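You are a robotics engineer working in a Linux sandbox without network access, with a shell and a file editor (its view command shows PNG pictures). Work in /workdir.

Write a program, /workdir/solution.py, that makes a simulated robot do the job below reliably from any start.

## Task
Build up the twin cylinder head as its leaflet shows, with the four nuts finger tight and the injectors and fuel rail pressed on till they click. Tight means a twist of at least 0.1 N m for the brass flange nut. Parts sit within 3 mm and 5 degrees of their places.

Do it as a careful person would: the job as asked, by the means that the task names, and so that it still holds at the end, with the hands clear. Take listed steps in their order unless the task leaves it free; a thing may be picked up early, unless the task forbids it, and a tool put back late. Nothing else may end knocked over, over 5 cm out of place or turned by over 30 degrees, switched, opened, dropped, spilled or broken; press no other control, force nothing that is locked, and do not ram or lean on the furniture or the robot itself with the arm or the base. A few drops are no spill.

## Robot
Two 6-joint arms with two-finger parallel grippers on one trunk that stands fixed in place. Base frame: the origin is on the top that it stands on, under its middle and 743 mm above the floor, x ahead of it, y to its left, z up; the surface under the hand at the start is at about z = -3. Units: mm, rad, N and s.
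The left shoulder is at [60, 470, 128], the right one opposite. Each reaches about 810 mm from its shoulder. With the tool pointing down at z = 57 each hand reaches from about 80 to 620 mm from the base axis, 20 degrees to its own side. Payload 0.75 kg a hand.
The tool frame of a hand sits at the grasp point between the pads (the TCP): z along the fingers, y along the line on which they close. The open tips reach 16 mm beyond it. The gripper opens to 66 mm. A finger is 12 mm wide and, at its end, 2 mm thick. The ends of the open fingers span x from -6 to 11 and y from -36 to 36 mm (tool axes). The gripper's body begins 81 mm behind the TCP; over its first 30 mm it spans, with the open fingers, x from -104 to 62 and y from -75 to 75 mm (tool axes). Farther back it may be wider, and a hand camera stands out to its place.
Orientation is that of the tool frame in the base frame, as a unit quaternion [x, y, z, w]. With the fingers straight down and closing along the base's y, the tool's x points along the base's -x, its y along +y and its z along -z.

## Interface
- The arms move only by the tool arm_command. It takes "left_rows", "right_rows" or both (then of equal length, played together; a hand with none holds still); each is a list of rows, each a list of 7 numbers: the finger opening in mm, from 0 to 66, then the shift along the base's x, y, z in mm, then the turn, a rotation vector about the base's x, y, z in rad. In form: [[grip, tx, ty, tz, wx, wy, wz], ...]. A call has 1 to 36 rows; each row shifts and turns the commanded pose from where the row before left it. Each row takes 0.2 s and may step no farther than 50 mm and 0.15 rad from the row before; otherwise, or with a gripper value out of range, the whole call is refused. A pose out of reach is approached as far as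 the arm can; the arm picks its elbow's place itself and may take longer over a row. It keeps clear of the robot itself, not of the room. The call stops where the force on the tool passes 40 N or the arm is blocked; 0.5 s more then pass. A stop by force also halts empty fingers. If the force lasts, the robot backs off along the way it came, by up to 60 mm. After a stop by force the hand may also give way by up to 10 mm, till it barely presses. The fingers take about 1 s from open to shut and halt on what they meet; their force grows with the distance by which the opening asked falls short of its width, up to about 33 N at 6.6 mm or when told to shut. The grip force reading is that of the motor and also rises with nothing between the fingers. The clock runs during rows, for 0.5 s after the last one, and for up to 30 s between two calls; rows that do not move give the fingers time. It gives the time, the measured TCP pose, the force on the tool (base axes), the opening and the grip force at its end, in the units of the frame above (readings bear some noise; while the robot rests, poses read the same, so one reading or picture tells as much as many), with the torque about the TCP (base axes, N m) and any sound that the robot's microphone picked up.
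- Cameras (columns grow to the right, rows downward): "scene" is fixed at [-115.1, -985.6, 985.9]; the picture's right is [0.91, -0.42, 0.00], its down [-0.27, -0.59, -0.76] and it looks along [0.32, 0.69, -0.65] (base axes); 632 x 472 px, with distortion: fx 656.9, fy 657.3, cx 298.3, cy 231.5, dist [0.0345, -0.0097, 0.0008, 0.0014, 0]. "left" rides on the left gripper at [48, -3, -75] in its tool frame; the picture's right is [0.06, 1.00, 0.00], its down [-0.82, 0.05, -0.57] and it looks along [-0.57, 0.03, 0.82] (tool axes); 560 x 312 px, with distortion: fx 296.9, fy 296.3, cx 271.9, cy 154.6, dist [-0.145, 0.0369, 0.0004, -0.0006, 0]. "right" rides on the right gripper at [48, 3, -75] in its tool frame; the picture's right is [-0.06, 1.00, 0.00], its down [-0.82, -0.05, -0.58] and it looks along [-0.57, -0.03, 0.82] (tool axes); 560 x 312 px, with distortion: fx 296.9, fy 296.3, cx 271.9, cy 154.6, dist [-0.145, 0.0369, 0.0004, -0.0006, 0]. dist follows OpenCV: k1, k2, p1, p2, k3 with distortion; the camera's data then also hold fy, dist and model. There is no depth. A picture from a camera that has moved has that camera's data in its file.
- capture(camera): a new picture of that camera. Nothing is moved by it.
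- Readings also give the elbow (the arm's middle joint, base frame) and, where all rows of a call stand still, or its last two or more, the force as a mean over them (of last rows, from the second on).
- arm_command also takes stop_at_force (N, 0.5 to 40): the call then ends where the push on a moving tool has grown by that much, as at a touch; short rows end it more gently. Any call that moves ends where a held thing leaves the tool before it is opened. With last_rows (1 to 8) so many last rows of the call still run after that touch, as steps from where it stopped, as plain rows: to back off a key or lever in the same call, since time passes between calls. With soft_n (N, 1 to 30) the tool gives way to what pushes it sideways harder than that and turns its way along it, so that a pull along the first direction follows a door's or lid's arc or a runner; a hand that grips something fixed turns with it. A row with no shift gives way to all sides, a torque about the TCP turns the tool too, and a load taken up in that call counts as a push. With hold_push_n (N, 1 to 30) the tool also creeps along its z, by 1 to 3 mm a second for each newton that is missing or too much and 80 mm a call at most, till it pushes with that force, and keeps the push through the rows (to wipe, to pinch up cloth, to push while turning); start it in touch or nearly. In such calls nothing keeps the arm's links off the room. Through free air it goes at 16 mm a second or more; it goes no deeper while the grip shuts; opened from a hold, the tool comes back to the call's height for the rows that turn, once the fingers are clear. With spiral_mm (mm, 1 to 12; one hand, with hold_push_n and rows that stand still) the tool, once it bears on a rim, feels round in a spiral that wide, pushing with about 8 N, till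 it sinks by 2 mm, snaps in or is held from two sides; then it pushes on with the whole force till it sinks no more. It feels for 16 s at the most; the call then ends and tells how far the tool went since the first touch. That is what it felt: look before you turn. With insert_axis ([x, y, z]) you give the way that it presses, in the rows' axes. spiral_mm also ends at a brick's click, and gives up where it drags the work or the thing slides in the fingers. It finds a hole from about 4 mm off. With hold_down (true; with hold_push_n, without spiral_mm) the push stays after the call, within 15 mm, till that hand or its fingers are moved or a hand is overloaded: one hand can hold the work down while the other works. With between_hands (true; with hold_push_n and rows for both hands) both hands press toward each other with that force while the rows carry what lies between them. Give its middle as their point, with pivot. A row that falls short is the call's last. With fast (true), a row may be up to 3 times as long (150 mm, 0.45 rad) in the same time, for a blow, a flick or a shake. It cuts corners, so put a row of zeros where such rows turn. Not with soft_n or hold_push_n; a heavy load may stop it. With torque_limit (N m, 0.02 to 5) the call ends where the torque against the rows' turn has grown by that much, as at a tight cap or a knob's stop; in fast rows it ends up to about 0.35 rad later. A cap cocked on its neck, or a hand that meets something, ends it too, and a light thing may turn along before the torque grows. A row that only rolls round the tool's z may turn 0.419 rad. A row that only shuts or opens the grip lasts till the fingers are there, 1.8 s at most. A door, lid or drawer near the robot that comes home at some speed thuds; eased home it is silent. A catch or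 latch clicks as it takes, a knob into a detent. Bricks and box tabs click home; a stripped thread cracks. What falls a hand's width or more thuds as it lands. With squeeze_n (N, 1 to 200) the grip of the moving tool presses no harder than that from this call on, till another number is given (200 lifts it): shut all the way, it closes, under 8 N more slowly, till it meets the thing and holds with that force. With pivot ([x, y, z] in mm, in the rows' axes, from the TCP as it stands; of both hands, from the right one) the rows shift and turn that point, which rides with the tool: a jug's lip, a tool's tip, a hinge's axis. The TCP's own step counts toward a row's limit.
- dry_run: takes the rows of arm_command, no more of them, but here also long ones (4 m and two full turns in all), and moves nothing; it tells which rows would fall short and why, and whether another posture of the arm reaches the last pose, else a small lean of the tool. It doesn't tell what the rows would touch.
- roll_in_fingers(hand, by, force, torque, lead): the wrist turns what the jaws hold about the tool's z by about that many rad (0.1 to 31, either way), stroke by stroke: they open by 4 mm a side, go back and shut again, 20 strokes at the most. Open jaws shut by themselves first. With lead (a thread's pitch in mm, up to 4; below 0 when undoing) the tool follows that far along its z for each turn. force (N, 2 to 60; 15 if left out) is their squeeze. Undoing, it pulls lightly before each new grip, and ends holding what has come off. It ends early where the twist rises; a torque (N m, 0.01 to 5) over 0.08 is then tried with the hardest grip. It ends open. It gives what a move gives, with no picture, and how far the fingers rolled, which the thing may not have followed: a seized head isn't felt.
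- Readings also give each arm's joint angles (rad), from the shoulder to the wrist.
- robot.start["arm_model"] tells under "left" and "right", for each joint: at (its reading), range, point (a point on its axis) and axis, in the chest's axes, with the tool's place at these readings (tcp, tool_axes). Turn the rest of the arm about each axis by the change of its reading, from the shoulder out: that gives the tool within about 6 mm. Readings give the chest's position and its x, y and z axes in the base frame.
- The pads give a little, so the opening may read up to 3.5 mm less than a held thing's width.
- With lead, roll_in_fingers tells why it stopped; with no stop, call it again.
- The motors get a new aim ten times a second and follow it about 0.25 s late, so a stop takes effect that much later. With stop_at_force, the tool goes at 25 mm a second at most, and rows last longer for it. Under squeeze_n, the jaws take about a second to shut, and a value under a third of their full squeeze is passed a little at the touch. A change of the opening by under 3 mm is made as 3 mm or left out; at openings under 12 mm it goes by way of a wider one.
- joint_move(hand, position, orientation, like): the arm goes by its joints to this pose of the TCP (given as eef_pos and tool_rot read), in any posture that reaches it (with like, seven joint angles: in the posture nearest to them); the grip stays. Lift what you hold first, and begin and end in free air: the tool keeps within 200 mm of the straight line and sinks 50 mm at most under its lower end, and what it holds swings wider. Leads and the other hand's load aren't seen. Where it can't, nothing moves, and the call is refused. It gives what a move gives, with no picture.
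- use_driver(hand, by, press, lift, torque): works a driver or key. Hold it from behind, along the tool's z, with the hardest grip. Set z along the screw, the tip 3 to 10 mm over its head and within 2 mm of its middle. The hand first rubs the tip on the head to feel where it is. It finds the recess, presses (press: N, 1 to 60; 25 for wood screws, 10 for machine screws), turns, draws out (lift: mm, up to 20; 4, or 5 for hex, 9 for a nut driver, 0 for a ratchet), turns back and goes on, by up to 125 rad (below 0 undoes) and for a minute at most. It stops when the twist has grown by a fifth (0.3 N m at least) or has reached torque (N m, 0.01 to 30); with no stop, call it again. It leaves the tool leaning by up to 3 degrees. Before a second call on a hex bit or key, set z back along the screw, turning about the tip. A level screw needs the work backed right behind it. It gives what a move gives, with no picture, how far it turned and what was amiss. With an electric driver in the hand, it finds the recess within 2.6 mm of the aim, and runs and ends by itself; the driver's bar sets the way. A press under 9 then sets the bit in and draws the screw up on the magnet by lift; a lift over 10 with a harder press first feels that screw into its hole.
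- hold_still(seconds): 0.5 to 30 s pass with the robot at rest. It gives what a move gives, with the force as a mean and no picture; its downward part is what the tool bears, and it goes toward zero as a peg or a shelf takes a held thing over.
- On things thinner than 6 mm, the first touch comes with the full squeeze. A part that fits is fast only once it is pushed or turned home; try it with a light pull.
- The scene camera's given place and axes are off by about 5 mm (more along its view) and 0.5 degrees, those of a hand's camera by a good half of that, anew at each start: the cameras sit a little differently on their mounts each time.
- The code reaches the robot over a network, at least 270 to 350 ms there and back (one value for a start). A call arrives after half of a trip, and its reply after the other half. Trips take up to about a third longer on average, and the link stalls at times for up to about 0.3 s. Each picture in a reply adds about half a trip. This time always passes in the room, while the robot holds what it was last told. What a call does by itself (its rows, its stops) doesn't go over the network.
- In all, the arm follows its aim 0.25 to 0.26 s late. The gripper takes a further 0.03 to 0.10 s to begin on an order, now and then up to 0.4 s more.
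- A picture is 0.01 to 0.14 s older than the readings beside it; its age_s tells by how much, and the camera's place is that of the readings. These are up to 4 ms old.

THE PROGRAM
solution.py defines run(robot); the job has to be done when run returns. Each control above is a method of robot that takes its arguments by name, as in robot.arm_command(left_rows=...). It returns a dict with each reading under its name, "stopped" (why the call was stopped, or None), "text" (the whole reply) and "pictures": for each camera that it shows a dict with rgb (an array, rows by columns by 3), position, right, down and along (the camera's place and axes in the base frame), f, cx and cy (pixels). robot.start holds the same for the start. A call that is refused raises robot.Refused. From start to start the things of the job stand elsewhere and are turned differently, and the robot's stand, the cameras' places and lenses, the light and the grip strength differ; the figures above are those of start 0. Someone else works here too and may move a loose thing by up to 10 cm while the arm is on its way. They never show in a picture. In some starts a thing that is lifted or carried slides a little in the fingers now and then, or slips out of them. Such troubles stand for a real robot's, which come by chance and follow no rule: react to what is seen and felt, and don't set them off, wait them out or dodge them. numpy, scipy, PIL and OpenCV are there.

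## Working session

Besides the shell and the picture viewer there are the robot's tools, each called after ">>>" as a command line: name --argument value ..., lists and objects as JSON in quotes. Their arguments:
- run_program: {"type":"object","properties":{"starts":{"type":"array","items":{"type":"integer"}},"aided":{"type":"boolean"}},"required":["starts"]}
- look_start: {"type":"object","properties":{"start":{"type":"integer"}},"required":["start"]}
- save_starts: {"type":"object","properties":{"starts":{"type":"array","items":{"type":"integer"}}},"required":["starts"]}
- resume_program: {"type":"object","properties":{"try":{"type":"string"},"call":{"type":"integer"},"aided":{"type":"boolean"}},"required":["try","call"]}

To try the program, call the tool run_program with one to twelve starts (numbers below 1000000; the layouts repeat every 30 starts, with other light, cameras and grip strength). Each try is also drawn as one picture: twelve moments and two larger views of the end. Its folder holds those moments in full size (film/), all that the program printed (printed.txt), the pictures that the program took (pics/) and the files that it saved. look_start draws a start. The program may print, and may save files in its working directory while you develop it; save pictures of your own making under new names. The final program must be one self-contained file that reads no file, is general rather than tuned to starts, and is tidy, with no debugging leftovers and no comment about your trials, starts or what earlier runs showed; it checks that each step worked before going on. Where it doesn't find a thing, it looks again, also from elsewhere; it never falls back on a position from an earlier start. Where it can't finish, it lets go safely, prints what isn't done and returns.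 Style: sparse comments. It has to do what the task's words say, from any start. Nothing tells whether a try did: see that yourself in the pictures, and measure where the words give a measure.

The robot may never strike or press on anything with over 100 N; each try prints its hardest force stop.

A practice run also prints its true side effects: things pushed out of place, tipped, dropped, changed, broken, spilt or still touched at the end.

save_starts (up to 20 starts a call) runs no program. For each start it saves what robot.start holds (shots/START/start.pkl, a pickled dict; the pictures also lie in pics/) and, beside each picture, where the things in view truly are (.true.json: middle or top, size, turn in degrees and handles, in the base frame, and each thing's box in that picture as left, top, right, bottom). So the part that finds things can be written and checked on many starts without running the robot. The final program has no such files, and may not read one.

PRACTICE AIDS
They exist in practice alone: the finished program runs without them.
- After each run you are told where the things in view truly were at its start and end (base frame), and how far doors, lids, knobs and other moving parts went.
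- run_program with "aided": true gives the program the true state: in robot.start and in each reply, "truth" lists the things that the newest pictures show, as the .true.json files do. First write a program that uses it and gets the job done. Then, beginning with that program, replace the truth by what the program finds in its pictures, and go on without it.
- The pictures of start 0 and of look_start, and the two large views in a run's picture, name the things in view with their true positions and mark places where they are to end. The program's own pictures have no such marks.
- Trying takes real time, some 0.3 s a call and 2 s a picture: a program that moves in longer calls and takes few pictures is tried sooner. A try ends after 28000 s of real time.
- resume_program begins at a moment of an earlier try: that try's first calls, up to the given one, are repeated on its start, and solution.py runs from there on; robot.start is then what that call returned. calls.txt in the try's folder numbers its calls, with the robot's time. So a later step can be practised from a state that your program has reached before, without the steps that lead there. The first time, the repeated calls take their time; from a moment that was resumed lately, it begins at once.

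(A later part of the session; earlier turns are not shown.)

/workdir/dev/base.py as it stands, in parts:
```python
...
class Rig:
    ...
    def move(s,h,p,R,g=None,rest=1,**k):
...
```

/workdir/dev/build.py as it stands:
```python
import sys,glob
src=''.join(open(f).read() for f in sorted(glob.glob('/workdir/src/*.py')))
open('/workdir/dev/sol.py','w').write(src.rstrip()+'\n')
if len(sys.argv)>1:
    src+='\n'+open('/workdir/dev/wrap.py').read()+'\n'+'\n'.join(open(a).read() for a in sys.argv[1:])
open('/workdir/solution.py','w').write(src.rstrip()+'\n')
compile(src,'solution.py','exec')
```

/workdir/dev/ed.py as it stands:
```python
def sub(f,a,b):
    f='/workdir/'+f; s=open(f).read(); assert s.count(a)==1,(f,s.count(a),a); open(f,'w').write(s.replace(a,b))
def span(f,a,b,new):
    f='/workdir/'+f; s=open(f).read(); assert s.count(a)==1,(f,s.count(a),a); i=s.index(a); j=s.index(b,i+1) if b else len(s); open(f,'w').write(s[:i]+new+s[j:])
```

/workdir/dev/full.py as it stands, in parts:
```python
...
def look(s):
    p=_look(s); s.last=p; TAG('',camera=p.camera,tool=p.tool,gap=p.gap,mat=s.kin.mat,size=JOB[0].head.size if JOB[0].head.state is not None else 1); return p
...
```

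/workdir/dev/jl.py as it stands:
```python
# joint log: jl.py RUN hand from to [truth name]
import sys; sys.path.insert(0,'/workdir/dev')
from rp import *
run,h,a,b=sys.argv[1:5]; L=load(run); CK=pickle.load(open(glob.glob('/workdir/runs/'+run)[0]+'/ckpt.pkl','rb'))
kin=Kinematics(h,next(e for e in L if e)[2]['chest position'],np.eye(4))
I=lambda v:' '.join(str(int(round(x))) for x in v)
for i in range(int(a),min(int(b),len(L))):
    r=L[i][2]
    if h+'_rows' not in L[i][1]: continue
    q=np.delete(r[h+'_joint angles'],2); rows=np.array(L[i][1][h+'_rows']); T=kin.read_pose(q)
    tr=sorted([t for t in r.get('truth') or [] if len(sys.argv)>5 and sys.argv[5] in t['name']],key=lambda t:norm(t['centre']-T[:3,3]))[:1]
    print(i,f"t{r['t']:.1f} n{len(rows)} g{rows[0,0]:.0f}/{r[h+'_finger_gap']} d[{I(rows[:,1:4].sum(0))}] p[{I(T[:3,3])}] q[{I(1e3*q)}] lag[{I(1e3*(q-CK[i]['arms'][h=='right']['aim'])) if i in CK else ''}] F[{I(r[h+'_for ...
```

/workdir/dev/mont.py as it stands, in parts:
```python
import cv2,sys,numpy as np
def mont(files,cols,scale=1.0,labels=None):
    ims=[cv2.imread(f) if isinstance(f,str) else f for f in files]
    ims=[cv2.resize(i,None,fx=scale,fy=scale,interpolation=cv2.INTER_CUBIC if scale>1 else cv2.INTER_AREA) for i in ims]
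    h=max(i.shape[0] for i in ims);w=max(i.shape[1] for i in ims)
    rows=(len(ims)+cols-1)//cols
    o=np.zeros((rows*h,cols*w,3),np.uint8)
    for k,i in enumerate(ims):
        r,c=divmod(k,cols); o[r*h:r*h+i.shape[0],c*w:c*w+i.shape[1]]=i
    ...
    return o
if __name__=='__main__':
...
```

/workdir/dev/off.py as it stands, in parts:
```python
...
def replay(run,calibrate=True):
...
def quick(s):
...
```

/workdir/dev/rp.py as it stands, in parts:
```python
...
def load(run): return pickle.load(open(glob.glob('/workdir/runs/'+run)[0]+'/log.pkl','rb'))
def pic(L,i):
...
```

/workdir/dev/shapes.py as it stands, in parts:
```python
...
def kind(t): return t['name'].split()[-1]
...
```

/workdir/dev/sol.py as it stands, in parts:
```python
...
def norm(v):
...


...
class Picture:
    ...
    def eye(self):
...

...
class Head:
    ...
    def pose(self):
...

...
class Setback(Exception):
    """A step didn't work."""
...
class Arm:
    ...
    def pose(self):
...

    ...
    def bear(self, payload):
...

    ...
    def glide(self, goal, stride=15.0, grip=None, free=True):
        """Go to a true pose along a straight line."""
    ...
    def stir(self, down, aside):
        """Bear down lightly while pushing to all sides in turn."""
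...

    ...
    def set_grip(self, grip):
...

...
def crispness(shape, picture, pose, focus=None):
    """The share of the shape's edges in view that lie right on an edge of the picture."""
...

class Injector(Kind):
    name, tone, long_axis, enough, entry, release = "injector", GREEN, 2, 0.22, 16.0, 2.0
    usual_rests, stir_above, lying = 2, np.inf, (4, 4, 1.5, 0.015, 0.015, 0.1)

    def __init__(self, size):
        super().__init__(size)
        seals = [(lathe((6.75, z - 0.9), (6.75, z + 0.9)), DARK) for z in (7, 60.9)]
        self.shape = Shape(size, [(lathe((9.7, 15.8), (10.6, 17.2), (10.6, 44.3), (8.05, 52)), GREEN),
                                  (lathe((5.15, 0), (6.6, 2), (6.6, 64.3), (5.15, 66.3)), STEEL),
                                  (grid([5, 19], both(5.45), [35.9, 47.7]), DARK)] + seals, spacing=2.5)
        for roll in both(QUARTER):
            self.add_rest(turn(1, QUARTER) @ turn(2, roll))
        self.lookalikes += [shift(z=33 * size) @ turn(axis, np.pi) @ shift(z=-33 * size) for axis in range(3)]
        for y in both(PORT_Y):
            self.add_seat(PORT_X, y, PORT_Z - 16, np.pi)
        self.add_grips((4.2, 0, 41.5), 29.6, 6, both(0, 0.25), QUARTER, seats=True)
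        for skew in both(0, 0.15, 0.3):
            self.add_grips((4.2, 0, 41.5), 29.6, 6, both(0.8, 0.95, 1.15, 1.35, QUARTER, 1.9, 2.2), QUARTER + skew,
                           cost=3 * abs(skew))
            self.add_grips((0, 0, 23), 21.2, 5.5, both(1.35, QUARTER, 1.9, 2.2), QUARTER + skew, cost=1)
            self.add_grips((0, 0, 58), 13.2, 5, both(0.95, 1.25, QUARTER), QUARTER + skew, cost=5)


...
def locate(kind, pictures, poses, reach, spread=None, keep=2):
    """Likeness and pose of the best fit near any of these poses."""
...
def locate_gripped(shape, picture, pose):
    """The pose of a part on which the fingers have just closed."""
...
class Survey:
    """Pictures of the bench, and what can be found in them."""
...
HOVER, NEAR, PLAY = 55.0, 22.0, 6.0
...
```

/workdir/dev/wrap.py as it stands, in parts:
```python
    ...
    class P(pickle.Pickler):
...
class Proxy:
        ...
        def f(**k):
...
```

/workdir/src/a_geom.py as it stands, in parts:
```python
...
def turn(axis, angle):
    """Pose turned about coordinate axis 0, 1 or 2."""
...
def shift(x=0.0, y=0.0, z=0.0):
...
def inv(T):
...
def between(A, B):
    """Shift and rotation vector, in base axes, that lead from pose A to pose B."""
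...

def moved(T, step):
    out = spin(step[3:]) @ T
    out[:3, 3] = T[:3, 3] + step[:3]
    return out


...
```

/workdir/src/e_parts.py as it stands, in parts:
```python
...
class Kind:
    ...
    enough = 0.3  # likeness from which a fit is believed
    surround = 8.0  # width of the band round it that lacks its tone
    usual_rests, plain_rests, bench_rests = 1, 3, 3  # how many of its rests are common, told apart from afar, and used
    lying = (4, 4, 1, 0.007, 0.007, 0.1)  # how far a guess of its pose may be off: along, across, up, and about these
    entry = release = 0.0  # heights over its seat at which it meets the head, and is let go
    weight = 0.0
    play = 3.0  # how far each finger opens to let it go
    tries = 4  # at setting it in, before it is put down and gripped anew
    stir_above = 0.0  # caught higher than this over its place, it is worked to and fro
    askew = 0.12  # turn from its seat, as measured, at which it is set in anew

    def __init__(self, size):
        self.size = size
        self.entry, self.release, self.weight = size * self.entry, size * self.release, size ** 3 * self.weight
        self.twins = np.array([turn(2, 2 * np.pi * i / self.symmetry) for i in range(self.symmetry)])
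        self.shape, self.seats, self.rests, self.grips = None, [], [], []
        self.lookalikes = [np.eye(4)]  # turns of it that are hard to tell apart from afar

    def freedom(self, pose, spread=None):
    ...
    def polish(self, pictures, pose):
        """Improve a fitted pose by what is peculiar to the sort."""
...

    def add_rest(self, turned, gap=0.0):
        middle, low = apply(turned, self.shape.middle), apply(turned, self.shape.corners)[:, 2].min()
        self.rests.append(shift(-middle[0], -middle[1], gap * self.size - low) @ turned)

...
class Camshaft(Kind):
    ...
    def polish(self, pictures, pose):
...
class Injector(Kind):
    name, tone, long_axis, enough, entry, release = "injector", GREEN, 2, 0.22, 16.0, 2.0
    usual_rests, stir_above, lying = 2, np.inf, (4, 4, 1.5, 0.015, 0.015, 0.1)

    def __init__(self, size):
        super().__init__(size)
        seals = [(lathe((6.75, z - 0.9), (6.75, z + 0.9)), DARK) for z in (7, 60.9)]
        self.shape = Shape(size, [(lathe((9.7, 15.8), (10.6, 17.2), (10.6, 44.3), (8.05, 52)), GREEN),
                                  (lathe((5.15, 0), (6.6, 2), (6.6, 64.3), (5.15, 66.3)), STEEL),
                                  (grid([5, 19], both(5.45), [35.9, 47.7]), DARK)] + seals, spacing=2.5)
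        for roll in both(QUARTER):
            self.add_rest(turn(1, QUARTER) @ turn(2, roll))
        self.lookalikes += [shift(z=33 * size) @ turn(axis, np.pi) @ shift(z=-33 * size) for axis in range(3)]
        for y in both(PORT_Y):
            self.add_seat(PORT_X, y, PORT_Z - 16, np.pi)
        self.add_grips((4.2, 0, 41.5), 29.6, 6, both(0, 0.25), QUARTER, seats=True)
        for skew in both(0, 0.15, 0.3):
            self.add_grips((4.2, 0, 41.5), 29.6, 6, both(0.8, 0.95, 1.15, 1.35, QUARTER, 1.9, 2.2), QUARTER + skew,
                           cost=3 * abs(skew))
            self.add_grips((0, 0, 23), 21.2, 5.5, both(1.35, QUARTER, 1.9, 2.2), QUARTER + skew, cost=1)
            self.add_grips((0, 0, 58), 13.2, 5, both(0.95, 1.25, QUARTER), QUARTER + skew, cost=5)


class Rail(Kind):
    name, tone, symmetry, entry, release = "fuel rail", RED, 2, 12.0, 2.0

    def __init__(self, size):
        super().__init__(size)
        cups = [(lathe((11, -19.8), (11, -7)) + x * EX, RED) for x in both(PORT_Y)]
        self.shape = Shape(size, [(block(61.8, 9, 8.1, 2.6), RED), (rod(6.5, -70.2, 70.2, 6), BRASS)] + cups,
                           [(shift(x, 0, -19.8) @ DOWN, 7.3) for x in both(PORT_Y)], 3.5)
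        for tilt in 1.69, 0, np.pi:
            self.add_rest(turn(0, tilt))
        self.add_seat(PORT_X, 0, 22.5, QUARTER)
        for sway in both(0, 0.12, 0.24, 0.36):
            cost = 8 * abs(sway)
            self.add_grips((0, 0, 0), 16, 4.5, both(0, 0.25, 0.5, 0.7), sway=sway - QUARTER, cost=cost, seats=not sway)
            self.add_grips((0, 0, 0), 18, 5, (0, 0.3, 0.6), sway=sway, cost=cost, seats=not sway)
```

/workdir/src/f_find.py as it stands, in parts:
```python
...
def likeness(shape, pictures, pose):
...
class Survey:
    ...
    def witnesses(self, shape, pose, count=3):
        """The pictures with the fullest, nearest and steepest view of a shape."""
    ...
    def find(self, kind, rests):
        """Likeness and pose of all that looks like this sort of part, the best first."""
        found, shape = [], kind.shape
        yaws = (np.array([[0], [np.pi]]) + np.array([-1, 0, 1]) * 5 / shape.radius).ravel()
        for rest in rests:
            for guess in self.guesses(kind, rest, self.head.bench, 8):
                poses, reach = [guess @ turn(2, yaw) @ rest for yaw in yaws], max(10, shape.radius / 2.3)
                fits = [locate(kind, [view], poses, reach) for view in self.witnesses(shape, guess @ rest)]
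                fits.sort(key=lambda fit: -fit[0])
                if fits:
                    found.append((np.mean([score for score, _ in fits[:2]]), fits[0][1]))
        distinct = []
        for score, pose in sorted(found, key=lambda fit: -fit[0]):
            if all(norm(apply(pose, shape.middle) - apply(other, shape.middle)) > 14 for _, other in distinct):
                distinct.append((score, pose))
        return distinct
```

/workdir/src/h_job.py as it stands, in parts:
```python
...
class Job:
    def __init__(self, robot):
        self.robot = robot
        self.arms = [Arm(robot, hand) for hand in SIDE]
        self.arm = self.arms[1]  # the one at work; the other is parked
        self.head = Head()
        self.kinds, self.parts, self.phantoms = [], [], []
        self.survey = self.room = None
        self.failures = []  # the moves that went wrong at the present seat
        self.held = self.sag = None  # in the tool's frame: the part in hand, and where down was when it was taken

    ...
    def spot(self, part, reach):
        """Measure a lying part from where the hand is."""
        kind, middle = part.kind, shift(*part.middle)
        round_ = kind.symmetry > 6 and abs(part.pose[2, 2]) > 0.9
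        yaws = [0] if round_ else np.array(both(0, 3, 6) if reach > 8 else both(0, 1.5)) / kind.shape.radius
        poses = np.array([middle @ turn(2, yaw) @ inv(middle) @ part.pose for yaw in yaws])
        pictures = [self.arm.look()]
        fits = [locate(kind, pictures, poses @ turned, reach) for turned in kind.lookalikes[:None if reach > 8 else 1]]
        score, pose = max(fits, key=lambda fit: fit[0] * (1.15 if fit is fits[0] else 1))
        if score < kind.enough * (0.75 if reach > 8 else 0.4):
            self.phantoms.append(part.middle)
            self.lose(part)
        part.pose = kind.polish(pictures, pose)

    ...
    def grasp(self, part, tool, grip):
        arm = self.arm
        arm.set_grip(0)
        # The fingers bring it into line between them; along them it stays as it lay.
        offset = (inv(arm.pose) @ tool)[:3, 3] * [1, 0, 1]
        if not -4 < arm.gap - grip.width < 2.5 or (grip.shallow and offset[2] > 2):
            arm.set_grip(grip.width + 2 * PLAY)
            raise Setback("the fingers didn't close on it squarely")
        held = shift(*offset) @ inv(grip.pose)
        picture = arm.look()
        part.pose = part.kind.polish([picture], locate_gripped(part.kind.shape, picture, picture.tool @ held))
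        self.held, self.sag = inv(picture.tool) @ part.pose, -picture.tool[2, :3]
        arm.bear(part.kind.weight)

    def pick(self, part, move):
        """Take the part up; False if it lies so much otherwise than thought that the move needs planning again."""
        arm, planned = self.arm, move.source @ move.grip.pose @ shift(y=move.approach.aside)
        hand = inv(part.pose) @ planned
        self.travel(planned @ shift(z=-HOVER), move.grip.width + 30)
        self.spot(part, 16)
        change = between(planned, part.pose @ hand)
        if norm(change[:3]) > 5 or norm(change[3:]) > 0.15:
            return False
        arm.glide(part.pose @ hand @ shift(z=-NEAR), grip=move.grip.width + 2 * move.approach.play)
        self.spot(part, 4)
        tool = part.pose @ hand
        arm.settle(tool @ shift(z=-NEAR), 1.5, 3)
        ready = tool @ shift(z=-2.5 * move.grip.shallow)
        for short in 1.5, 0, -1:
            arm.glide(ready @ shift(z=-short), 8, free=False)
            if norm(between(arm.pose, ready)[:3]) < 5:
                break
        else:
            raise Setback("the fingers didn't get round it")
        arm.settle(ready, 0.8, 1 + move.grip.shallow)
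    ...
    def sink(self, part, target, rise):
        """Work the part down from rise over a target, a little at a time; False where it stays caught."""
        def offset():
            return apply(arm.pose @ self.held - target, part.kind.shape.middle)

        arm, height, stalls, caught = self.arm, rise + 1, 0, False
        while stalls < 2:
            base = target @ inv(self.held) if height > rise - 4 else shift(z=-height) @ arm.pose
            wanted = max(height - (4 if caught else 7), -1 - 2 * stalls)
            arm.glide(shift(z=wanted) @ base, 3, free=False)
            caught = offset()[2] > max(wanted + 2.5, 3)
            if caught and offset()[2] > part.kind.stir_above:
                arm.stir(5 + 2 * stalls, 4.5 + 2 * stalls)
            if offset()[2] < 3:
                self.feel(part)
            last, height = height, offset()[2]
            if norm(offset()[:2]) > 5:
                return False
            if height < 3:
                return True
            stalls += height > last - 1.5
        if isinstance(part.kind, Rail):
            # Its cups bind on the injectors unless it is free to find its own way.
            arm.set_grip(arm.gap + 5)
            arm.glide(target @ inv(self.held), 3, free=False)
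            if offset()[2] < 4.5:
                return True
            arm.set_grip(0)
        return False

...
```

```bash
cd /workdir; ls runs | tail -2; python3 dev/sm.py 034 035 | cut -c1-2200
```

```text
035_start128
035_start146
035_start128 [345.0 -136.0 69.6 4.3 95.1] pics 26 missing [0, 0, 0, 0, 0, 0]
 80 inj: R12g137s R1g2 124F snap m.59/z1/r0(0) | 144 inj: R27g160s R12g134s 185F R1g2 snap m.52/z1/r1(0) | 226 fue: R4g67 m.73/z2/r0(0) snap m.83/z1/r0(0) end 266 t523 r391
035_start146 [356.4 86.8 69.2 3.3 94.3] pics 26 missing [0, 0, 0, 0, 0, 0]
 82 inj: R14g131s 103F 111F 116F 126F [128 lower : it wouldn't go into its place] R17g128s L17g99s L3g2 snap m.69/z0/r1(0) | 186 inj: R23g224s L1g2 snap m.69/z0/r0(0) | 247 fue: R14g66s L5g68 ~ m.68/z2/r0(0) snap m.91/z1/r0(0) end 307 t624 r460
```

```bash
cd /workdir; cat > dev/ln.sh <<'EOF'
#!/bin/bash
# ln.sh RUN from to : dev.txt by call numbers
awk -F'[][ ]' -v a=$2 -v b=$3 '$2>=a && $2<=b' /workdir/runs/$1/dev.txt | sed -E 's/^\[([0-9]+) t=([0-9]+) r=[0-9]+\]/\1/; s/truth-mine/tm/; s/-?\b0\.0\b/0/g' | cut -c1-170
EOF
chmod +x dev/ln.sh; dev/ln.sh 035_start146 82 186; python3 dev/jl.py 035_start146 right 96 128; dev/ln.sh 035_start128 112 144;  python3 dev/jl.py 035_start128 right 118 135
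```

```text
82 HEAD [356.4 86.8 69.2 3.3 94.3] pics 26 missing [0, 0, 0, 0, 0, 0]
82 world /workdir/cache/w/1799069959_10048.pkl
82 == install injector [-75.0 40.0 -51.7]
82 plan right cost 14 grip 131 from [81.1 -73.2 3.2] (6.0, 0) stage [283.6 120.4 22.3]
84  spot 0.51 [-0.6 1.6 0.2] z 0 tm [6.5 4.5 -0.4] tilt 90 yaw 34.0
86  spot 0.48 [-0.2 0.2 -0.2] z -0.2 tm [6.6 4.3 -0.2] tilt 90 yaw 34.0
92  grasp 0.04 gap -0.3 [-2.4 0 1.6][0 0 0.1] at [-314.9 -117.4 -69.2] tm [-4.1 4.1 0.3] tilt 90 yaw 43.0
95  feel 0.03 gap -0.5 [-2.4 0 1.6][0 0 0.1] at [-74.9 38.9 -11.5] tm [-1.0 0.1 -4.7] tilt 11 yaw -163.0
103  sink False [-74.0 41.2 -30.3] [0.1, -4.8, 4.0]
105  feel 0.04 gap -0.5 [-2.4 0 1.6][0 0 0.1] at [-75.7 40.1 -30.6] tm [-1.4 0.3 -4.6] tilt 9 yaw -163.0
111  sink False [-73.0 41.3 -31.1] [-1.7, -7.0, 5.3]
113  feel 0.03 gap -0.7 [-2.4 0 1.6][0 0 0.1] at [-74.7 39.4 -30.8] tm [-2.2 0.7 -4.4] tilt 11 yaw -162.0
116  sink False [-69.8 40.3 -31.1] [0.4, -3.0, 6.8]
118  feel 0.02 gap -0.9 [-2.4 0 1.6][0 0 0.1] at [-72.4 39.3 -30.5] tm [-3.3 -0.2 -3.7] tilt 13 yaw -161.0
126  sink False [-70.3 42.8 -33.3] [2.8, 2.5, 10.8]
128  feel 0.04 gap -0.9 [-2.4 0 1.6][0 0 0.1] at [-76.0 41.8 -32.3] tm [-4.4 0.1 -2.9] tilt 19 yaw -161.0
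128 SETBACK in lower : it wouldn't go into its place
136 plan right cost 17 grip 128 from [81.1 -73.2 3.2] (6.0, 0) stage [283.6 120.4 22.3]
138  spot 0.64 [-1.3 6.2 0.2] z 0.1 tm [-0.8 2.0 -0.5] tilt 90 yaw 34.0
138 plan left cost 17 grip 99 from [79.8 -67.0 3.5] (6.0, 0) stage [283.6 120.4 22.3]
141  spot 0.57 [0.4 0.5 -0.8] z -0.7 tm [-1.2 1.5 0.4] tilt 90 yaw 34.0
143  spot 0.61 [-0.1 -0.1 -0.4] z -1.1 tm [-1.1 1.5 0.8] tilt 90 yaw 34.0
148  grasp 0.56 gap -1.6 [0.2 0 0.3][-0.1 0 0.3] at [-322.9 -120.1 -71.3] tm [-0.8 1.3 1.0] tilt 90 yaw 34.0
152  feel 0.46 gap -1.6 [0.2 0 0.3][-0.1 0 0.3] at [-75.6 40.0 -7.4] tm [-1.7 1.6 0.5] tilt 0 yaw 173.0
156  feel 0.24 gap -1.6 [0.2 0 0.3][-0.1 0 0.3] at [-73.9 40.1 -49.4] tm [-1.3 1.6 0.1] tilt 0 yaw 173.0
156  sink True [-74.4 39.4 -49.2] 
159 plan left cost 3 grip 2 from [283.4 124.4 53.6] (6.0, 0) SEAT
162  spot 0.43 [-0.1 0 -0.3] z 28.7 tm [-0.3 1.7 0.7] tilt 0 yaw 173.0
164  spot 0.48 [-0.2 -0.1 -0.4] z 28.3 tm [-0.1 1.8 1.1] tilt 0 yaw 173.0
169  grasp 0.46 gap -1.3 [0.5 0 0.2][-0.3 0 -0.1] at [-75.3 40.0 -50.3] tm [-0.6 1.6 1.0] tilt 0 yaw 173.0
172  feel 0.61 gap -1.3 [0.5 0 0.2][-0.3 0 -0.1] at [-74.5 40.1 -7.9] tm [-1.1 2.7 1.0] tilt 0 yaw -88.0
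177  feel 0.52 gap -1.3 [0.5 0 0.2][-0.3 0 -0.1] at [-74.7 39.4 -47.2] tm [-1.9 2.4 1.0] tilt 0 yaw -88.0
177  sink True [-74.7 39.3 -47.3] 
178   press [0 0 -10.0] [-79.7 36.0 2.3] gap 26.6
179   ! {'heard': 'snap'}
179   press [0 0 -15.0] [-79.0 36.1 0.8] gap 26.6
186  misfit 0.69 [-0.4 0.2 0.4] [0 0 1.0] tm [-1.3 1.7 0.9] tilt 0 yaw -87.0
186 DONE injector
186 == install injector [-75.0 -40.0 -51.7]
186 plan right cost 23 grip 224 from [531.7 -199.6 3.3] (6.0, 0) stage [288.0 45.1 22.3]
96 t199.1 n4 g0/27.4 d[0 0 -19] p[278 113 89] q[1414 778 1023 -784 1073 -1742] lag[-2 -22 -8 2 3 -6] F[1 2 1] 
97 t200.2 n1 g0/27.4 d[0 0 -2] p[278 113 86] q[1415 784 1023 -789 1073 -1731] lag[-1 -19 -9 0 4 -2] F[0 -1 3] 
98 t201.5 n1 g0/27.4 d[-1 1 25] p[277 114 87] q[1415 780 1026 -789 1066 -1731] lag[-1 20 -7 -3 1 -2] F[2 8 0] 
99 t202.7 n1 g0/27.4 d[0 -3 -26] p[277 113 87] q[1417 780 1030 -798 1066 -1721] lag[1 -21 -3 -3 -3 8] F[2 6 5] 
100 t203.7 n1 g0/27.4 d[1 1 3] p[277 113 86] q[1417 780 1030 -794 1066 -1726] lag[2 -21 9 -5 -5 3] F[0 -2 6] 
101 t204.8 n1 g0/27.4 d[0 0 0] p[276 113 87] q[1415 780 1023 -778 1072 -1731] lag[1 -21 5 2 -2 1] F[-1 -7 4] 
102 t206.9 n6 g0/27.4 d[0 -2 -15] p[278 114 86] q[1415 780 1033 -801 1059 -1721] lag[1 -33 -14 -4 8 -13] F[0 3 13] 
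103 t208.6 n4 g0/27.4 d[0 2 11] p[278 113 87] q[1414 778 1031 -791 1061 -1724] lag[0 -27 7 -3 -6 0] F[0 -5 4] 
104 t210.1 n3 g0/27.4 d[-2 0 2] p[277 113 87] q[1414 780 1021 -775 1073 -1738] lag[-2 -25 4 7 -4 -2] F[-1 -7 2] 
106 t212.1 n3 g0/27.4 d[0 -3 -5] p[276 113 86] q[1417 782 1025 -787 1073 -1728] lag[-1 -23 -7 0 -4 1] F[2 6 8] 
107 t213.2 n1 g0/27.4 d[2 2 27] p[276 111 87] q[1414 773 1033 -771 1073 -1733] lag[1 17 -4 5 4 0] F[1 7 1] 
108 t214.3 n1 g0/27.4 d[0 4 -20] p[276 112 87] q[1415 778 1028 -780 1072 -1723] lag[-1 -22 8 4 4 2] F[-2 -7 2] 
109 t215.7 n1 g0/27.4 d[0 0 0] p[277 113 87] q[1415 782 1023 -787 1072 -1730] lag[-1 -20 5 1 4 1] F[-1 -7 2] 
110 t217.7 n6 g0/27.2 d[-1 -3 -15] p[278 114 86] q[1417 782 1033 -810 1059 -1723] lag[1 -31 -14 -13 8 -15] F[0 2 11] 
111 t219.3 n4 g0/27.2 d[2 1 11] p[279 114 86] q[1414 782 1028 -796 1063 -1719] lag[0 -23 4 -8 -4 -11] F[-2 -7 5] 
112 t220.8 n3 g0/27.2 d[-2 1 31] p[277 113 86] q[1414 782 1023 -782 1073 -1740] lag[-2 24 6 0 -4 -4] F[0 3 -2] 
114 t222.9 n3 g0/27.2 d[3 1 0] p[278 113 87] q[1412 782 1021 -780 1072 -1742] lag[1 21 4 3 3 -5] F[-1 4 -1] 
115 t225.0 n6 g0/27.0 d[0 -3 -41] p[280 114 85] q[1412 784 1031 -805 1056 -1723] lag[1 -30 -14 -9 7 -12] F[-1 2 9] 
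116 t226.6 n4 g0/27.0 d[0 -3 2] p[281 113 86] q[1410 782 1030 -801 1061 -1716] lag[-1 -26 -15 -13 -3 -5] F[0 -3 7] 
117 t228.1 n3 g0/27.0 d[-1 6 39] p[280 112 86] q[1410 782 1023 -784 1072 -1738] lag[-4 23 8 -2 -4 0] F[1 1 -3] 
119 t230.1 n3 g0/27.0 d[-1 1 -26] p[278 113 86] q[1414 787 1014 -780 1077 -1742] lag[-2 -20 7 0 -2 -4] F[-1 -8 0] 
120 t231.2 n1 g0/27.0 d[-1 -1 -5] p[278 114 87] q[1415 787 1016 -791 1075 -1730] lag[-2 -20 -7 -2 3 0] F[-1 2 5] 
121 t232.2 n1 g0/27.0 d[-1 0 -1] p[278 114 87] q[1415 787 1016 -791 1075 -1730] lag[-2 -20 -7 -5 3 3] F[1 0 4] 
122 t233.3 n1 g0/27.0 d[-1 0 0] p[278 114 86] q[1415 787 1016 -789 1075 -1742] lag[-2 -20 -7 -4 3 -2] F[0 -3 4] 
123 t234.4 n1 g0/27.0 d[0 0 0] p[278 114 86] q[1415 787 1016 -787 1075 -1742] lag[-2 -20 -7 -3 3 -5] F[0 -1 9] 
124 t235.5 n1 g0/27.0 d[0 0 0] p[278 114 86] q[1415 787 1016 -787 1075 -1742] lag[-2 -20 -7 -3 3 -5] F[0 -3 8] 
125 t237.5 n6 g0/27.0 d[0 0 -10] p[281 115 84] q[1410 789 1023 -798 1056 -1714] lag[-7 -29 -14 -3 2 -2] F[2 0 10] 
126 t239.2 n4 g0/27.0 d[0 -1 4] p[281 115 84] q[1410 789 1023 -798 1056 -1712] lag[-7 -24 -8 -10 -11 11] F[3 2 11] 
127 t240.8 n3 g0/27.0 d[1 4 38] p[277 114 86] q[1412 787 1009 -763 1075 -1724] lag[-5 23 3 17 -5 15] F[1 -1 -3] 
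115  feel 0.49 gap -1.2 [0.9 0 -0.5][0.2 0 0.1] at [-74.4 41.8 -5.7] tm [-1.5 1.0 0.3] tilt 1 yaw -88.0
124  sink False [-75.1 40.4 -38.9] [0.6, 0.2, 4.1]
126  feel 0.49 gap -1.2 [0.9 0 -0.5][0.2 0 0.1] at [-75.0 39.8 -29.8] tm [-1.9 1.0 0.2] tilt 0 yaw -88.0
133  feel 0.49 gap -1.2 [0.9 0 -0.5][0.2 0 0.1] at [-74.3 39.6 -46.9] tm [-1.6 1.1 -0.5] tilt 0 yaw -88.0
133  sink True [-74.8 40.2 -46.8] 
134   press [0 0 -10.0] [-79.2 34.7 0.5] gap 26.9
135   press [0 0 -15.0] [-79.5 34.9 0.5] gap 26.9
136   press [0 0 -19.0] [-79.3 35.3 0.5] gap 26.9
137   ! {'heard': 'snap'}
137   press [0 0 -23.0] [-79.5 35.5 -0.4] gap 26.9
144  misfit 0.59 [0 0 0.9] [0.1 0.3 0.5] tm [-1.9 -0.2 -0.9] tilt 0 yaw -87.0
144 DONE injector
144 == install injector [-75.0 -40.0 -51.7]
144 plan right cost 27 grip 160 from [596.9 -324.5 3.0] (6.0, 0) stage [412.7 -404.3 3.2]
118 t240.7 n1 g0/26.9 d[0 -1 13] p[268 -112 85] q[1054 286 1676 -24 1206 2525] lag[2 18 -6 -2 -3 -2] F[2 4 -1] 
119 t241.7 n1 g0/26.9 d[2 4 5] p[269 -113 85] q[1051 286 1677 -21 1206 2525] lag[-1 18 9 -1 -3 -4] F[-1 0 -3] 
120 t242.7 n1 g0/26.9 d[0 1 1] p[270 -112 86] q[1051 286 1670 -21 1210 2529] lag[-3 18 5 2 1 -2] F[0 -1 -4] 
121 t243.7 n1 g0/26.9 d[-2 -3 -4] p[270 -112 85] q[1052 286 1674 -24 1203 2532] lag[-2 18 -7 1 2 -1] F[2 4 0] 
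122 t245.5 n5 g0/26.9 d[-2 -1 -23] p[269 -111 80] q[1056 290 1689 -26 1178 2539] lag[1 -23 -8 -5 4 6] F[0 -1 4] 
123 t247.1 n4 g0/26.9 d[1 -1 -1] p[268 -111 80] q[1056 290 1689 -26 1180 2539] lag[4 -24 -10 -4 10 9] F[0 -2 5] 
124 t248.7 n4 g0/26.9 d[0 0 0] p[268 -111 80] q[1056 290 1689 -26 1180 2539] lag[4 -24 -10 -4 10 9] F[1 0 4] 
125 t250.3 n4 g0/26.9 d[2 4 31] p[268 -111 88] q[1056 281 1672 -24 1210 2538] lag[4 17 9 -3 -5 8] F[0 0 -2] 
127 t252.2 n3 g0/26.9 d[0 -1 -14] p[268 -112 89] q[1056 281 1669 -24 1216 2536] lag[2 -17 6 -2 1 3] F[-3 -5 -1] 
128 t253.2 n1 g0/26.9 d[-1 -3 -6] p[269 -112 87] q[1054 281 1676 -24 1203 2534] lag[2 -18 -6 -2 2 2] F[0 1 2] 
129 t255.2 n6 g0/26.9 d[0 0 -10] p[269 -111 80] q[1054 295 1681 -24 1187 2534] lag[2 -18 -16 -3 13 4] F[-1 -1 11] 
130 t256.8 n4 g0/26.9 d[0 0 -1] p[269 -111 79] q[1054 295 1682 -24 1187 2534] lag[2 -19 -17 -2 16 4] F[0 -1 12] 
131 t258.4 n4 g0/26.9 d[0 0 0] p[269 -112 77] q[1054 297 1689 -24 1178 2534] lag[2 -18 -10 -2 8 4] F[1 1 2] 
132 t260.2 n5 g0/26.9 d[0 0 -6] p[269 -112 72] q[1054 302 1698 -24 1162 2534] lag[2 -21 -9 -2 8 4] F[-1 1 1] 
134 t262.5 n5 g0/26.9 d[-3 -4 -7] p[269 -113 68] q[1052 309 1702 -23 1159 2531] lag[-2 -25 -15 0 -1 -3] F[1 1 6] 
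```

```bash
cd /workdir; python3 dev/rp.py 4 260 035_start146 84 86 92 138
```

```text
(no output)
```

View /workdir/v/a.jpg

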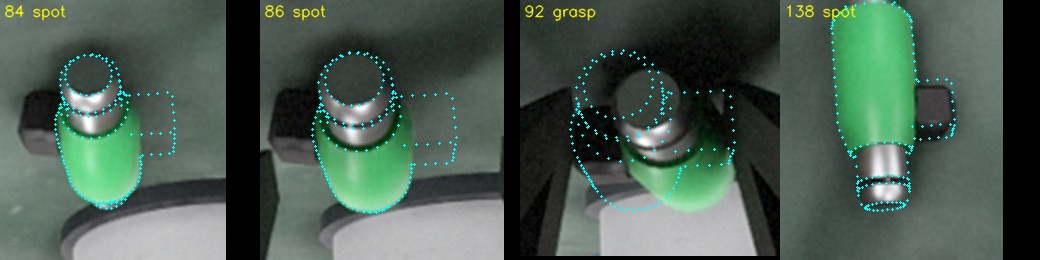

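```bash
cd /workdir/dev; cat > tlook.py <<'EOF'
from rp import *
for run in sorted(glob.glob('/workdir/runs/03[0235]*')):
    run=run.split('/')[-1]; L=load(run); o=[]
    for i,e in enumerate(L):
        if e and e[3].get('tag')=='spot' and e[3].get('kind')=='Injector' and e[3]['gap']>40:
            p=pic(L,i); k=p.kind
            if norm(p.eye-p.pose[:3,3])<100: continue
            fits=[locate(k,[p],[p.pose@T],6) for T in k.lookalikes]
            c=[crispness(k.shape,p,f[1],lambda P:P[:,0]>11.5*k.size) for f in fits]; s=[f[0] for f in fits]
            b=np.argmax(np.array(s)*(0.3+np.array(c))); oth=[j for j in range(4) if j!=b]
            o.append(f'{i}{"^" if p.pose[2,2]>.5 else ""}:{"*" if b else ""}{s[b]/max(s[j] for j in oth):.2f}/{c[b]:.1f}-{max(c[j] for j in oth):.1f}'.replace('0.','.'))
    print(run,' '.join(o[:14]))
EOF
python3 tlook.py
```

```text
030_start121 662:1.13/.4-.2 687^:1.50/.8-.4 689^:1.57/.8-.2 715:1.08/.4-.3 733:1.29/.5-.1 758^:1.41/.7-.3 760^:1.53/.7-.2
030_start125 
032_start120 801:1.10/.4-.2 803:1.07/.2-.3 823^:*1.14/.3-.3 825^:1.06/.3-.3 864^:1.30/.8-.3 896:1.28/.5-.3 916^:.91/.7-.4
032_start123 745:1.19/.6-.1 747:1.11/.5-.1 772^:1.43/.7-.4 774^:1.32/.7-.3 800:1.31/.8-.1 802:1.15/.5-.1 828^:1.34/.6-.4 830^:1.31/.5-.5 832^:1.25/.5-.3 872^:1.35/.6-.5 874^:1.31/.6-.2
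032_start124 687:1.26/.7-.2 689:1.22/.6-.2 726^:1.33/.6-.3 728^:1.35/.7-.2 730^:1.49/.8-.2 765:1.13/.4-.2 767:1.16/.4-.2 781:1.13/.4-.3 783:1.21/.3-.3 808^:1.34/.7-.5 810^:1.40/.7-.4
032_start125 653:1.32/.6-.2 655:1.19/.7-.1 674^:1.43/.6-.4 676^:1.38/.6-.3 706:1.07/.3-.1 708:1.02/.3-.3 729:1.02/.4-.1 731:.96/.2-.5 763^:1.19/.6-.6 765^:1.35/.7-.3 767^:1.49/.7-.2
033_start128 731:1.15/.4-.1 758^:.97/.6-.3 760^:1.46/.6-.4 789:*1.23/.5-.2 801:*1.21/.6-.1 803:*1.17/.6-.1 817:*1.17/.4-.2 819:*1.08/.4-.1 831:*1.07/.4-.1 846:*1.19/.5-.1 859:*1.05/.6-.1 911:*.94/.4-.1 924:*1.15/.4-.3
033_start133 656:1.24/.8-.2 681^:1.07/.6-.2 683^:.97/.5-.4 715:1.40/.3-.3 740^:1.03/.6-.3
033_start137 707:1.33/.8-.1 733^:1.46/.7-.4 765:1.10/.4-.3 783:1.16/.6-.2 802^:1.07/.7-.3
033_start146 674:1.17/.4-.2 676:1.02/.4-.3 729^:1.17/.7-.4 754:1.12/.4-.2 756:1.02/.3-.3 766:1.24/.3-.2 777:1.25/.8-.2 790:1.10/.4-.2 802:1.16/.5-.3 804:1.12/.3-.2 814:1.22/.6-.2 816:1.07/.4-.3 825:1.16/.4-.2 837:1.16/.4-.2
035_start128 82:1.18/.7-.1 84:1.16/.7-.1 103^:1.05/.7-.3 105^:1.43/.6-.4 146:1.18/.4-.2 165:1.22/.4-.1 167:1.18/.5-.1 196^:1.07/.7-.2 198^:1.05/.7-.2 200^:1.34/.7-.3
035_start146 84:*1.04/.3-.3 86:*1.24/.5-.2 138:1.24/.4-.2 141:1.11/.6-.1 162^:1.19/.7-.4 164^:1.50/.7-.3 189:1.16/.3-.2 213^:1.39/.8-.3 215^:1.37/.6-.3
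```

```bash
cd /workdir; for f in runs/0{30,32,33,35}*/dev.txt; do awk '/== install/{k=$6} $4=="grasp"{print k,$5}' $f; done | sort -k1,1 -k2,2n | awk '{c[$1]++; if(c[$1]<=12) s[$1]=s[$1]" "$2} END{for(k in s) print k,c[k],s[k]}'
cat > /tmp/e.py <<'EOF'
import sys; sys.path.insert(0,'/workdir/dev')
from ed import *
sub('src/e_parts.py','''        self.lookalikes = [np.eye(4)]  # turns of it that are hard to tell apart from afar
''','')
sub('src/e_parts.py','''        self.lookalikes += [shift(z=33 * size) @ turn(axis, np.pi) @ shift(z=-33 * size) for axis in range(3)]
''','')
sub('src/e_parts.py','''    def add_rest(self''','''    def orient(self, pictures, pose):
        """Tell apart the ways of lying that look much alike."""
        return pose

    def add_rest(self''')
sub('src/e_parts.py','''

class Rail(Kind):''','''
    def orient(self, pictures, pose):
        def merit(fit):
            connector = [crispness(self.shape, p, fit, lambda points: points[:, 0] > 11.5 * self.size) for p in pictures]
            return likeness(self.shape, pictures, fit) * (0.3 + np.mean(connector)) * (1.15 if fit is pose else 1)

        if abs(pose[2, 2]) > 0.3:
            return pose
        waist = shift(z=32 * self.size)
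        flips = [pose @ waist @ turn(axis, np.pi) @ inv(waist) for axis in range(3)]
        return max([pose] + [locate(self, pictures, [flip], 5)[1] for flip in flips], key=merit)


class Rail(Kind):''')
span('src/h_job.py','        poses = np.array([middle @ turn(2, yaw)','        if score < kind.enough * (0.75','''        poses = [middle @ turn(2, yaw) @ inv(middle) @ part.pose for yaw in yaws]
        pictures = [self.arm.look()]
        score, pose = locate(kind, pictures, poses, reach)
''')
sub('src/h_job.py','part.pose = kind.polish(pictures, pose)','part.pose = kind.polish(pictures, kind.orient(pictures, pose))')
sub('src/f_find.py','''        return distinct
''','''        return [(score, kind.orient(self.witnesses(shape, pose), pose)) for score, pose in distinct if score > 0.1]
''')
span('src/h_job.py','''        self.spot(part, 16)''','''        tool = part.pose @ hand
''','''        self.spot(part, 16)
        if not alike(planned, part.pose @ hand, 5, 0.15):
            return False
        arm.glide(part.pose @ hand @ shift(z=-NEAR), grip=move.grip.width + 2 * move.approach.play)
        self.spot(part, 4)
        if not alike(planned, part.pose @ hand, 12, 0.5):
            return False
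''')
sub('src/a_geom.py','''def moved(T, step):''','''def alike(A, B, distance, angle):
    step = between(A, B)
    return norm(step[:3]) < distance and norm(step[3:]) < angle


def moved(T, step):''')
sub('src/e_parts.py','''    stir_above = 0.0  # caught higher than this over its place, it is worked to and fro
''','''    stir, stir_above = (5.0, 4.5), 0.0  # the push down and aside that frees it, if caught so high over its place
''')
sub('src/e_parts.py','usual_rests, stir_above, lying = 2, np.inf,','usual_rests, stir, lying = 2, (10.0, 1.5),')
sub('src/h_job.py','arm.stir(5 + 2 * stalls, 4.5 + 2 * stalls)','arm.stir(*np.multiply(part.kind.stir, 1 + 0.4 * stalls))')
EOF
python3 /tmp/e.py; python3 dev/build.py dev/full.py; sed -n '/def keep_world/,/^def /p' dev/*.py | head -20; ls cache/w | wc -l; ls dev
```

```text
tappet 52  0.24 0.26 0.27 0.28 0.35 0.35 0.39 0.40 0.41 0.41 0.44 0.44
cap 21  0.26 0.37 0.39 0.41 0.47 0.53 0.55 0.55 0.56 0.64 0.75 0.75
nut 47  0.48 0.49 0.64 0.65 0.65 0.65 0.67 0.67 0.67 0.70 0.70 0.71
fuel 14  0.70 0.71 0.73 0.75 0.76 0.77 0.79 0.81 0.82 0.83 0.84 0.85
camshaft 21  0.27 0.39 0.40 0.41 0.41 0.41 0.43 0.43 0.47 0.47 0.47 0.48
injector 49  0.04 0.27 0.33 0.34 0.34 0.34 0.35 0.36 0.37 0.37 0.38 0.38
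def keep_world(j):
    os.makedirs('/workdir/cache/w',exist_ok=True); WORLD[0]=f'/workdir/cache/w/{int(time.time())}_{os.getpid()}.pkl'
    open(WORLD[0],'wb').write(freeze(dict(head=j.head,kins=[a.kin for a in j.arms],pictures=j.survey.pictures,parts=freeze(j.parts,shared_of(j))),{})); D('world',WORLD[0])
def guarded(fn,robot):
34
__pycache__
base.py
build.py
cache.py
cal1.py
cal2.py
closeups.py
crop.py
e1.py
e2.py
e3.py
e4.py
e5.py
e6.py
e7.py
e8.py
ed.py
fit2.py
fitshape.py
fric.py
full.py
heads.py
ikfit.py
jl.py
lag.py
lagj.py
lg.sh
ln.sh
mont.py
off.py
only.py
pay.py
pivot.py
rp.py
setup1.py
sh.py
shapes.py
show.py
sm.py
sol.py
sv.py
tcock.py
tfeel.py
tfind.py
theld.py
tlook.py
tmis.py
tplan.py
troll.py
truth.py
twhy.py
vcam.py
vfind.py
why.py
wrap.py
xp.py
```

```bash
cd /workdir; cat > /tmp/e.py <<'EOF'
import sys; sys.path.insert(0,'/workdir/dev')
from ed import *
span('src/h_job.py','''        if not -4 < arm.gap - grip.width < 2.5 or''','''        self.held, self.sag =''','''        picture = arm.look()
        pose = locate_gripped(kind.shape, picture, picture.tool @ shift(*offset) @ inv(grip.pose))
        square = -4 < arm.gap - grip.width < 2.5 and likeness(kind.shape, [picture], pose) > 0.12
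        if not square or (grip.shallow and offset[2] > 2):
            arm.set_grip(grip.width + 2 * PLAY)
            raise Setback("the fingers didn't close on it squarely")
        part.pose = kind.polish([picture], pose)
''')
sub('src/h_job.py','''        arm = self.arm
        arm.set_grip(0)
        # The''','''        arm, kind = self.arm, part.kind
        arm.set_grip(0)
        # The''')
sub('src/h_job.py','arm.bear(part.kind.weight)','arm.bear(kind.weight)')
EOF
python3 /tmp/e.py; python3 dev/build.py dev/full.py; cd dev; cat > tinj.py <<'EOF'
from tplan import *
for s in eval(sys.argv[1]):
    arms,head,pics,truth=quick(s); sv=Survey(head,[p for p in pics if p.tag in('start','survey','cal')]); k=Injector(head.size)
    F=pickle.load(open(f'/tmp/world{s}.pkl','rb'))[4]; o=[]
    for c,T in F[:2]:
        W=sv.witnesses(k.shape,T); w=shift(z=32*k.size); res=[]
        t=min([t for t in truth if 'inj' in t['name']],key=lambda t:norm(t['centre']-T[:3,3]))
        for X in [T]+[locate(k,W[:1],[T@w@turn(a,np.pi)@inv(w)],5)[1] for a in range(3)]:
            N=k.orient(W,X); res.append(tuple(int(round(((np.degrees(np.arctan2(N[1,i],N[0,i]))-t['yaw'])%360)/90))%4 for i in (0,2)))
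        o.append(f"{c:.2f} {'=' if alike(T,k.orient(W,T),3,.1) else 'FLIP'} {res[0] if len(set(res))==1 else res}")
    print(s,*o,end=' | ',flush=True)
EOF
python3 tinj.py 'range(0,30,2)' > /tmp/p0.txt & python3 tinj.py 'range(1,30,2)' > /tmp/p1.txt; wait; cat /tmp/p0.txt /tmp/p1.txt
```

```text
0 0.48 = (0, 3) 0.35 = (0, 3) | 2 0.42 = (0, 3) 0.39 = (0, 3) | 4 0.45 = (0, 3) 0.42 = (0, 3) | 6 0.48 = (0, 3) 0.43 = (0, 3) | 8 0.38 = (0, 3) 0.35 = (0, 3) | 10 0.42 = (0, 3) 0.36 = (0, 3) | 12 0.39 = (0, 3) 0.36 = (0, 3) | 14 0.39 = (0, 3) 0.34 = (0, 3) | 16 0.44 = (0, 3) 0.43 = (0, 3) | 18 0.44 = (0, 3) 0.29 = (0, 3) | 20 0.41 = (0, 3) 0.38 = (0, 3) | 22 0.40 = (0, 3) 0.35 = (0, 3) | 24 0.44 = (0, 3) 0.35 = (0, 3) | 26 0.40 = (0, 3) 0.33 FLIP (0, 3) | 28 0.45 = (0, 3) 0.42 = (0, 3) | 1 0.39 = (0, 3) 0.36 = (0, 3) | 3 0.40 = (0, 3) 0.40 = (0, 3) | 5 0.38 = (0, 3) 0.36 = (0, 3) | 7 0.46 = (0, 3) 0.43 = (0, 3) | 9 0.37 = (0, 3) 0.34 FLIP (0, 3) | 11 0.40 = (0, 3) 0.38 = (0, 3) | 13 0.43 = [(0, 3), (0, 1), (0, 3), (0, 3)] 0.35 = (0, 3) | 15 0.35 FLIP (0, 3) 0.33 = (0, 3) | 17 0.44 = (0, 3) 0.39 = (0, 3) | 19 0.38 = (0, 3) 0.38 = (0, 3) | 21 0.38 = (0, 3) 0.36 = (0, 3) | 23 0.45 = (0, 3) 0.37 = (0, 3) | 25 0.42 = (0, 3) 0.34 = (0, 3) | 27 0.43 = (0, 3) 0.39 = (0, 3) | 29 0.37 = (0, 3) 0.34 = (0, 3) | 
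```

```bash
cd /workdir/dev; cat > /tmp/t.py <<'EOF'
import sys; sys.path.insert(0,'/workdir/dev')
from tplan import *
for s in range(30):
    arms,head,pics,truth=replay(s,False); F=pickle.load(open(f'/tmp/world{s}.pkl','rb')); o=[]
    for i,n in (1,'camshaft'),(5,'rail'):
        c,T=F[i][0]; t=[t for t in truth if n in t['name']][0]
        o.append(f"{c:.2f}:{(np.degrees(np.arctan2(T[1,0],T[0,0]))-t['yaw']+90)%360-90:.0f}")
    print(s,*o,end=' | ')
EOF
python3 /tmp/t.py
```

```text
0 0.57:-0 0.63:0 | 1 0.59:-1 0.56:0 | 2 0.43:-0 0.61:-1 | 3 0.49:0 0.63:0 | 4 0.47:0 0.62:1 | 5 0.44:0 0.70:1 | 6 0.43:-2 0.56:0 | 7 0.46:0 0.61:-0 | 8 0.59:0 0.71:1 | 9 0.60:-0 0.46:0 | 10 0.63:0 0.77:0 | 11 0.59:0 0.70:0 | 12 0.46:2 0.72:1 | 13 0.47:-0 0.54:-0 | 14 0.45:-0 0.62:0 | 15 0.45:1 0.59:-0 | 16 0.61:-1 0.60:-1 | 17 0.58:-1 0.68:-0 | 18 0.63:-1 0.49:-1 | 19 0.48:0 0.55:1 | 20 0.58:0 0.70:1 | 21 0.49:-1 0.67:-0 | 22 0.48:-1 0.55:-0 | 23 0.52:0 0.73:0 | 24 0.61:0 0.68:-0 | 25 0.60:-0 0.64:-1 | 26 0.45:-0 0.66:0 | 27 0.67:-0 0.70:0 | 28 0.46:-1 0.65:-1 | 29 0.45:0 0.66:0 | 
```

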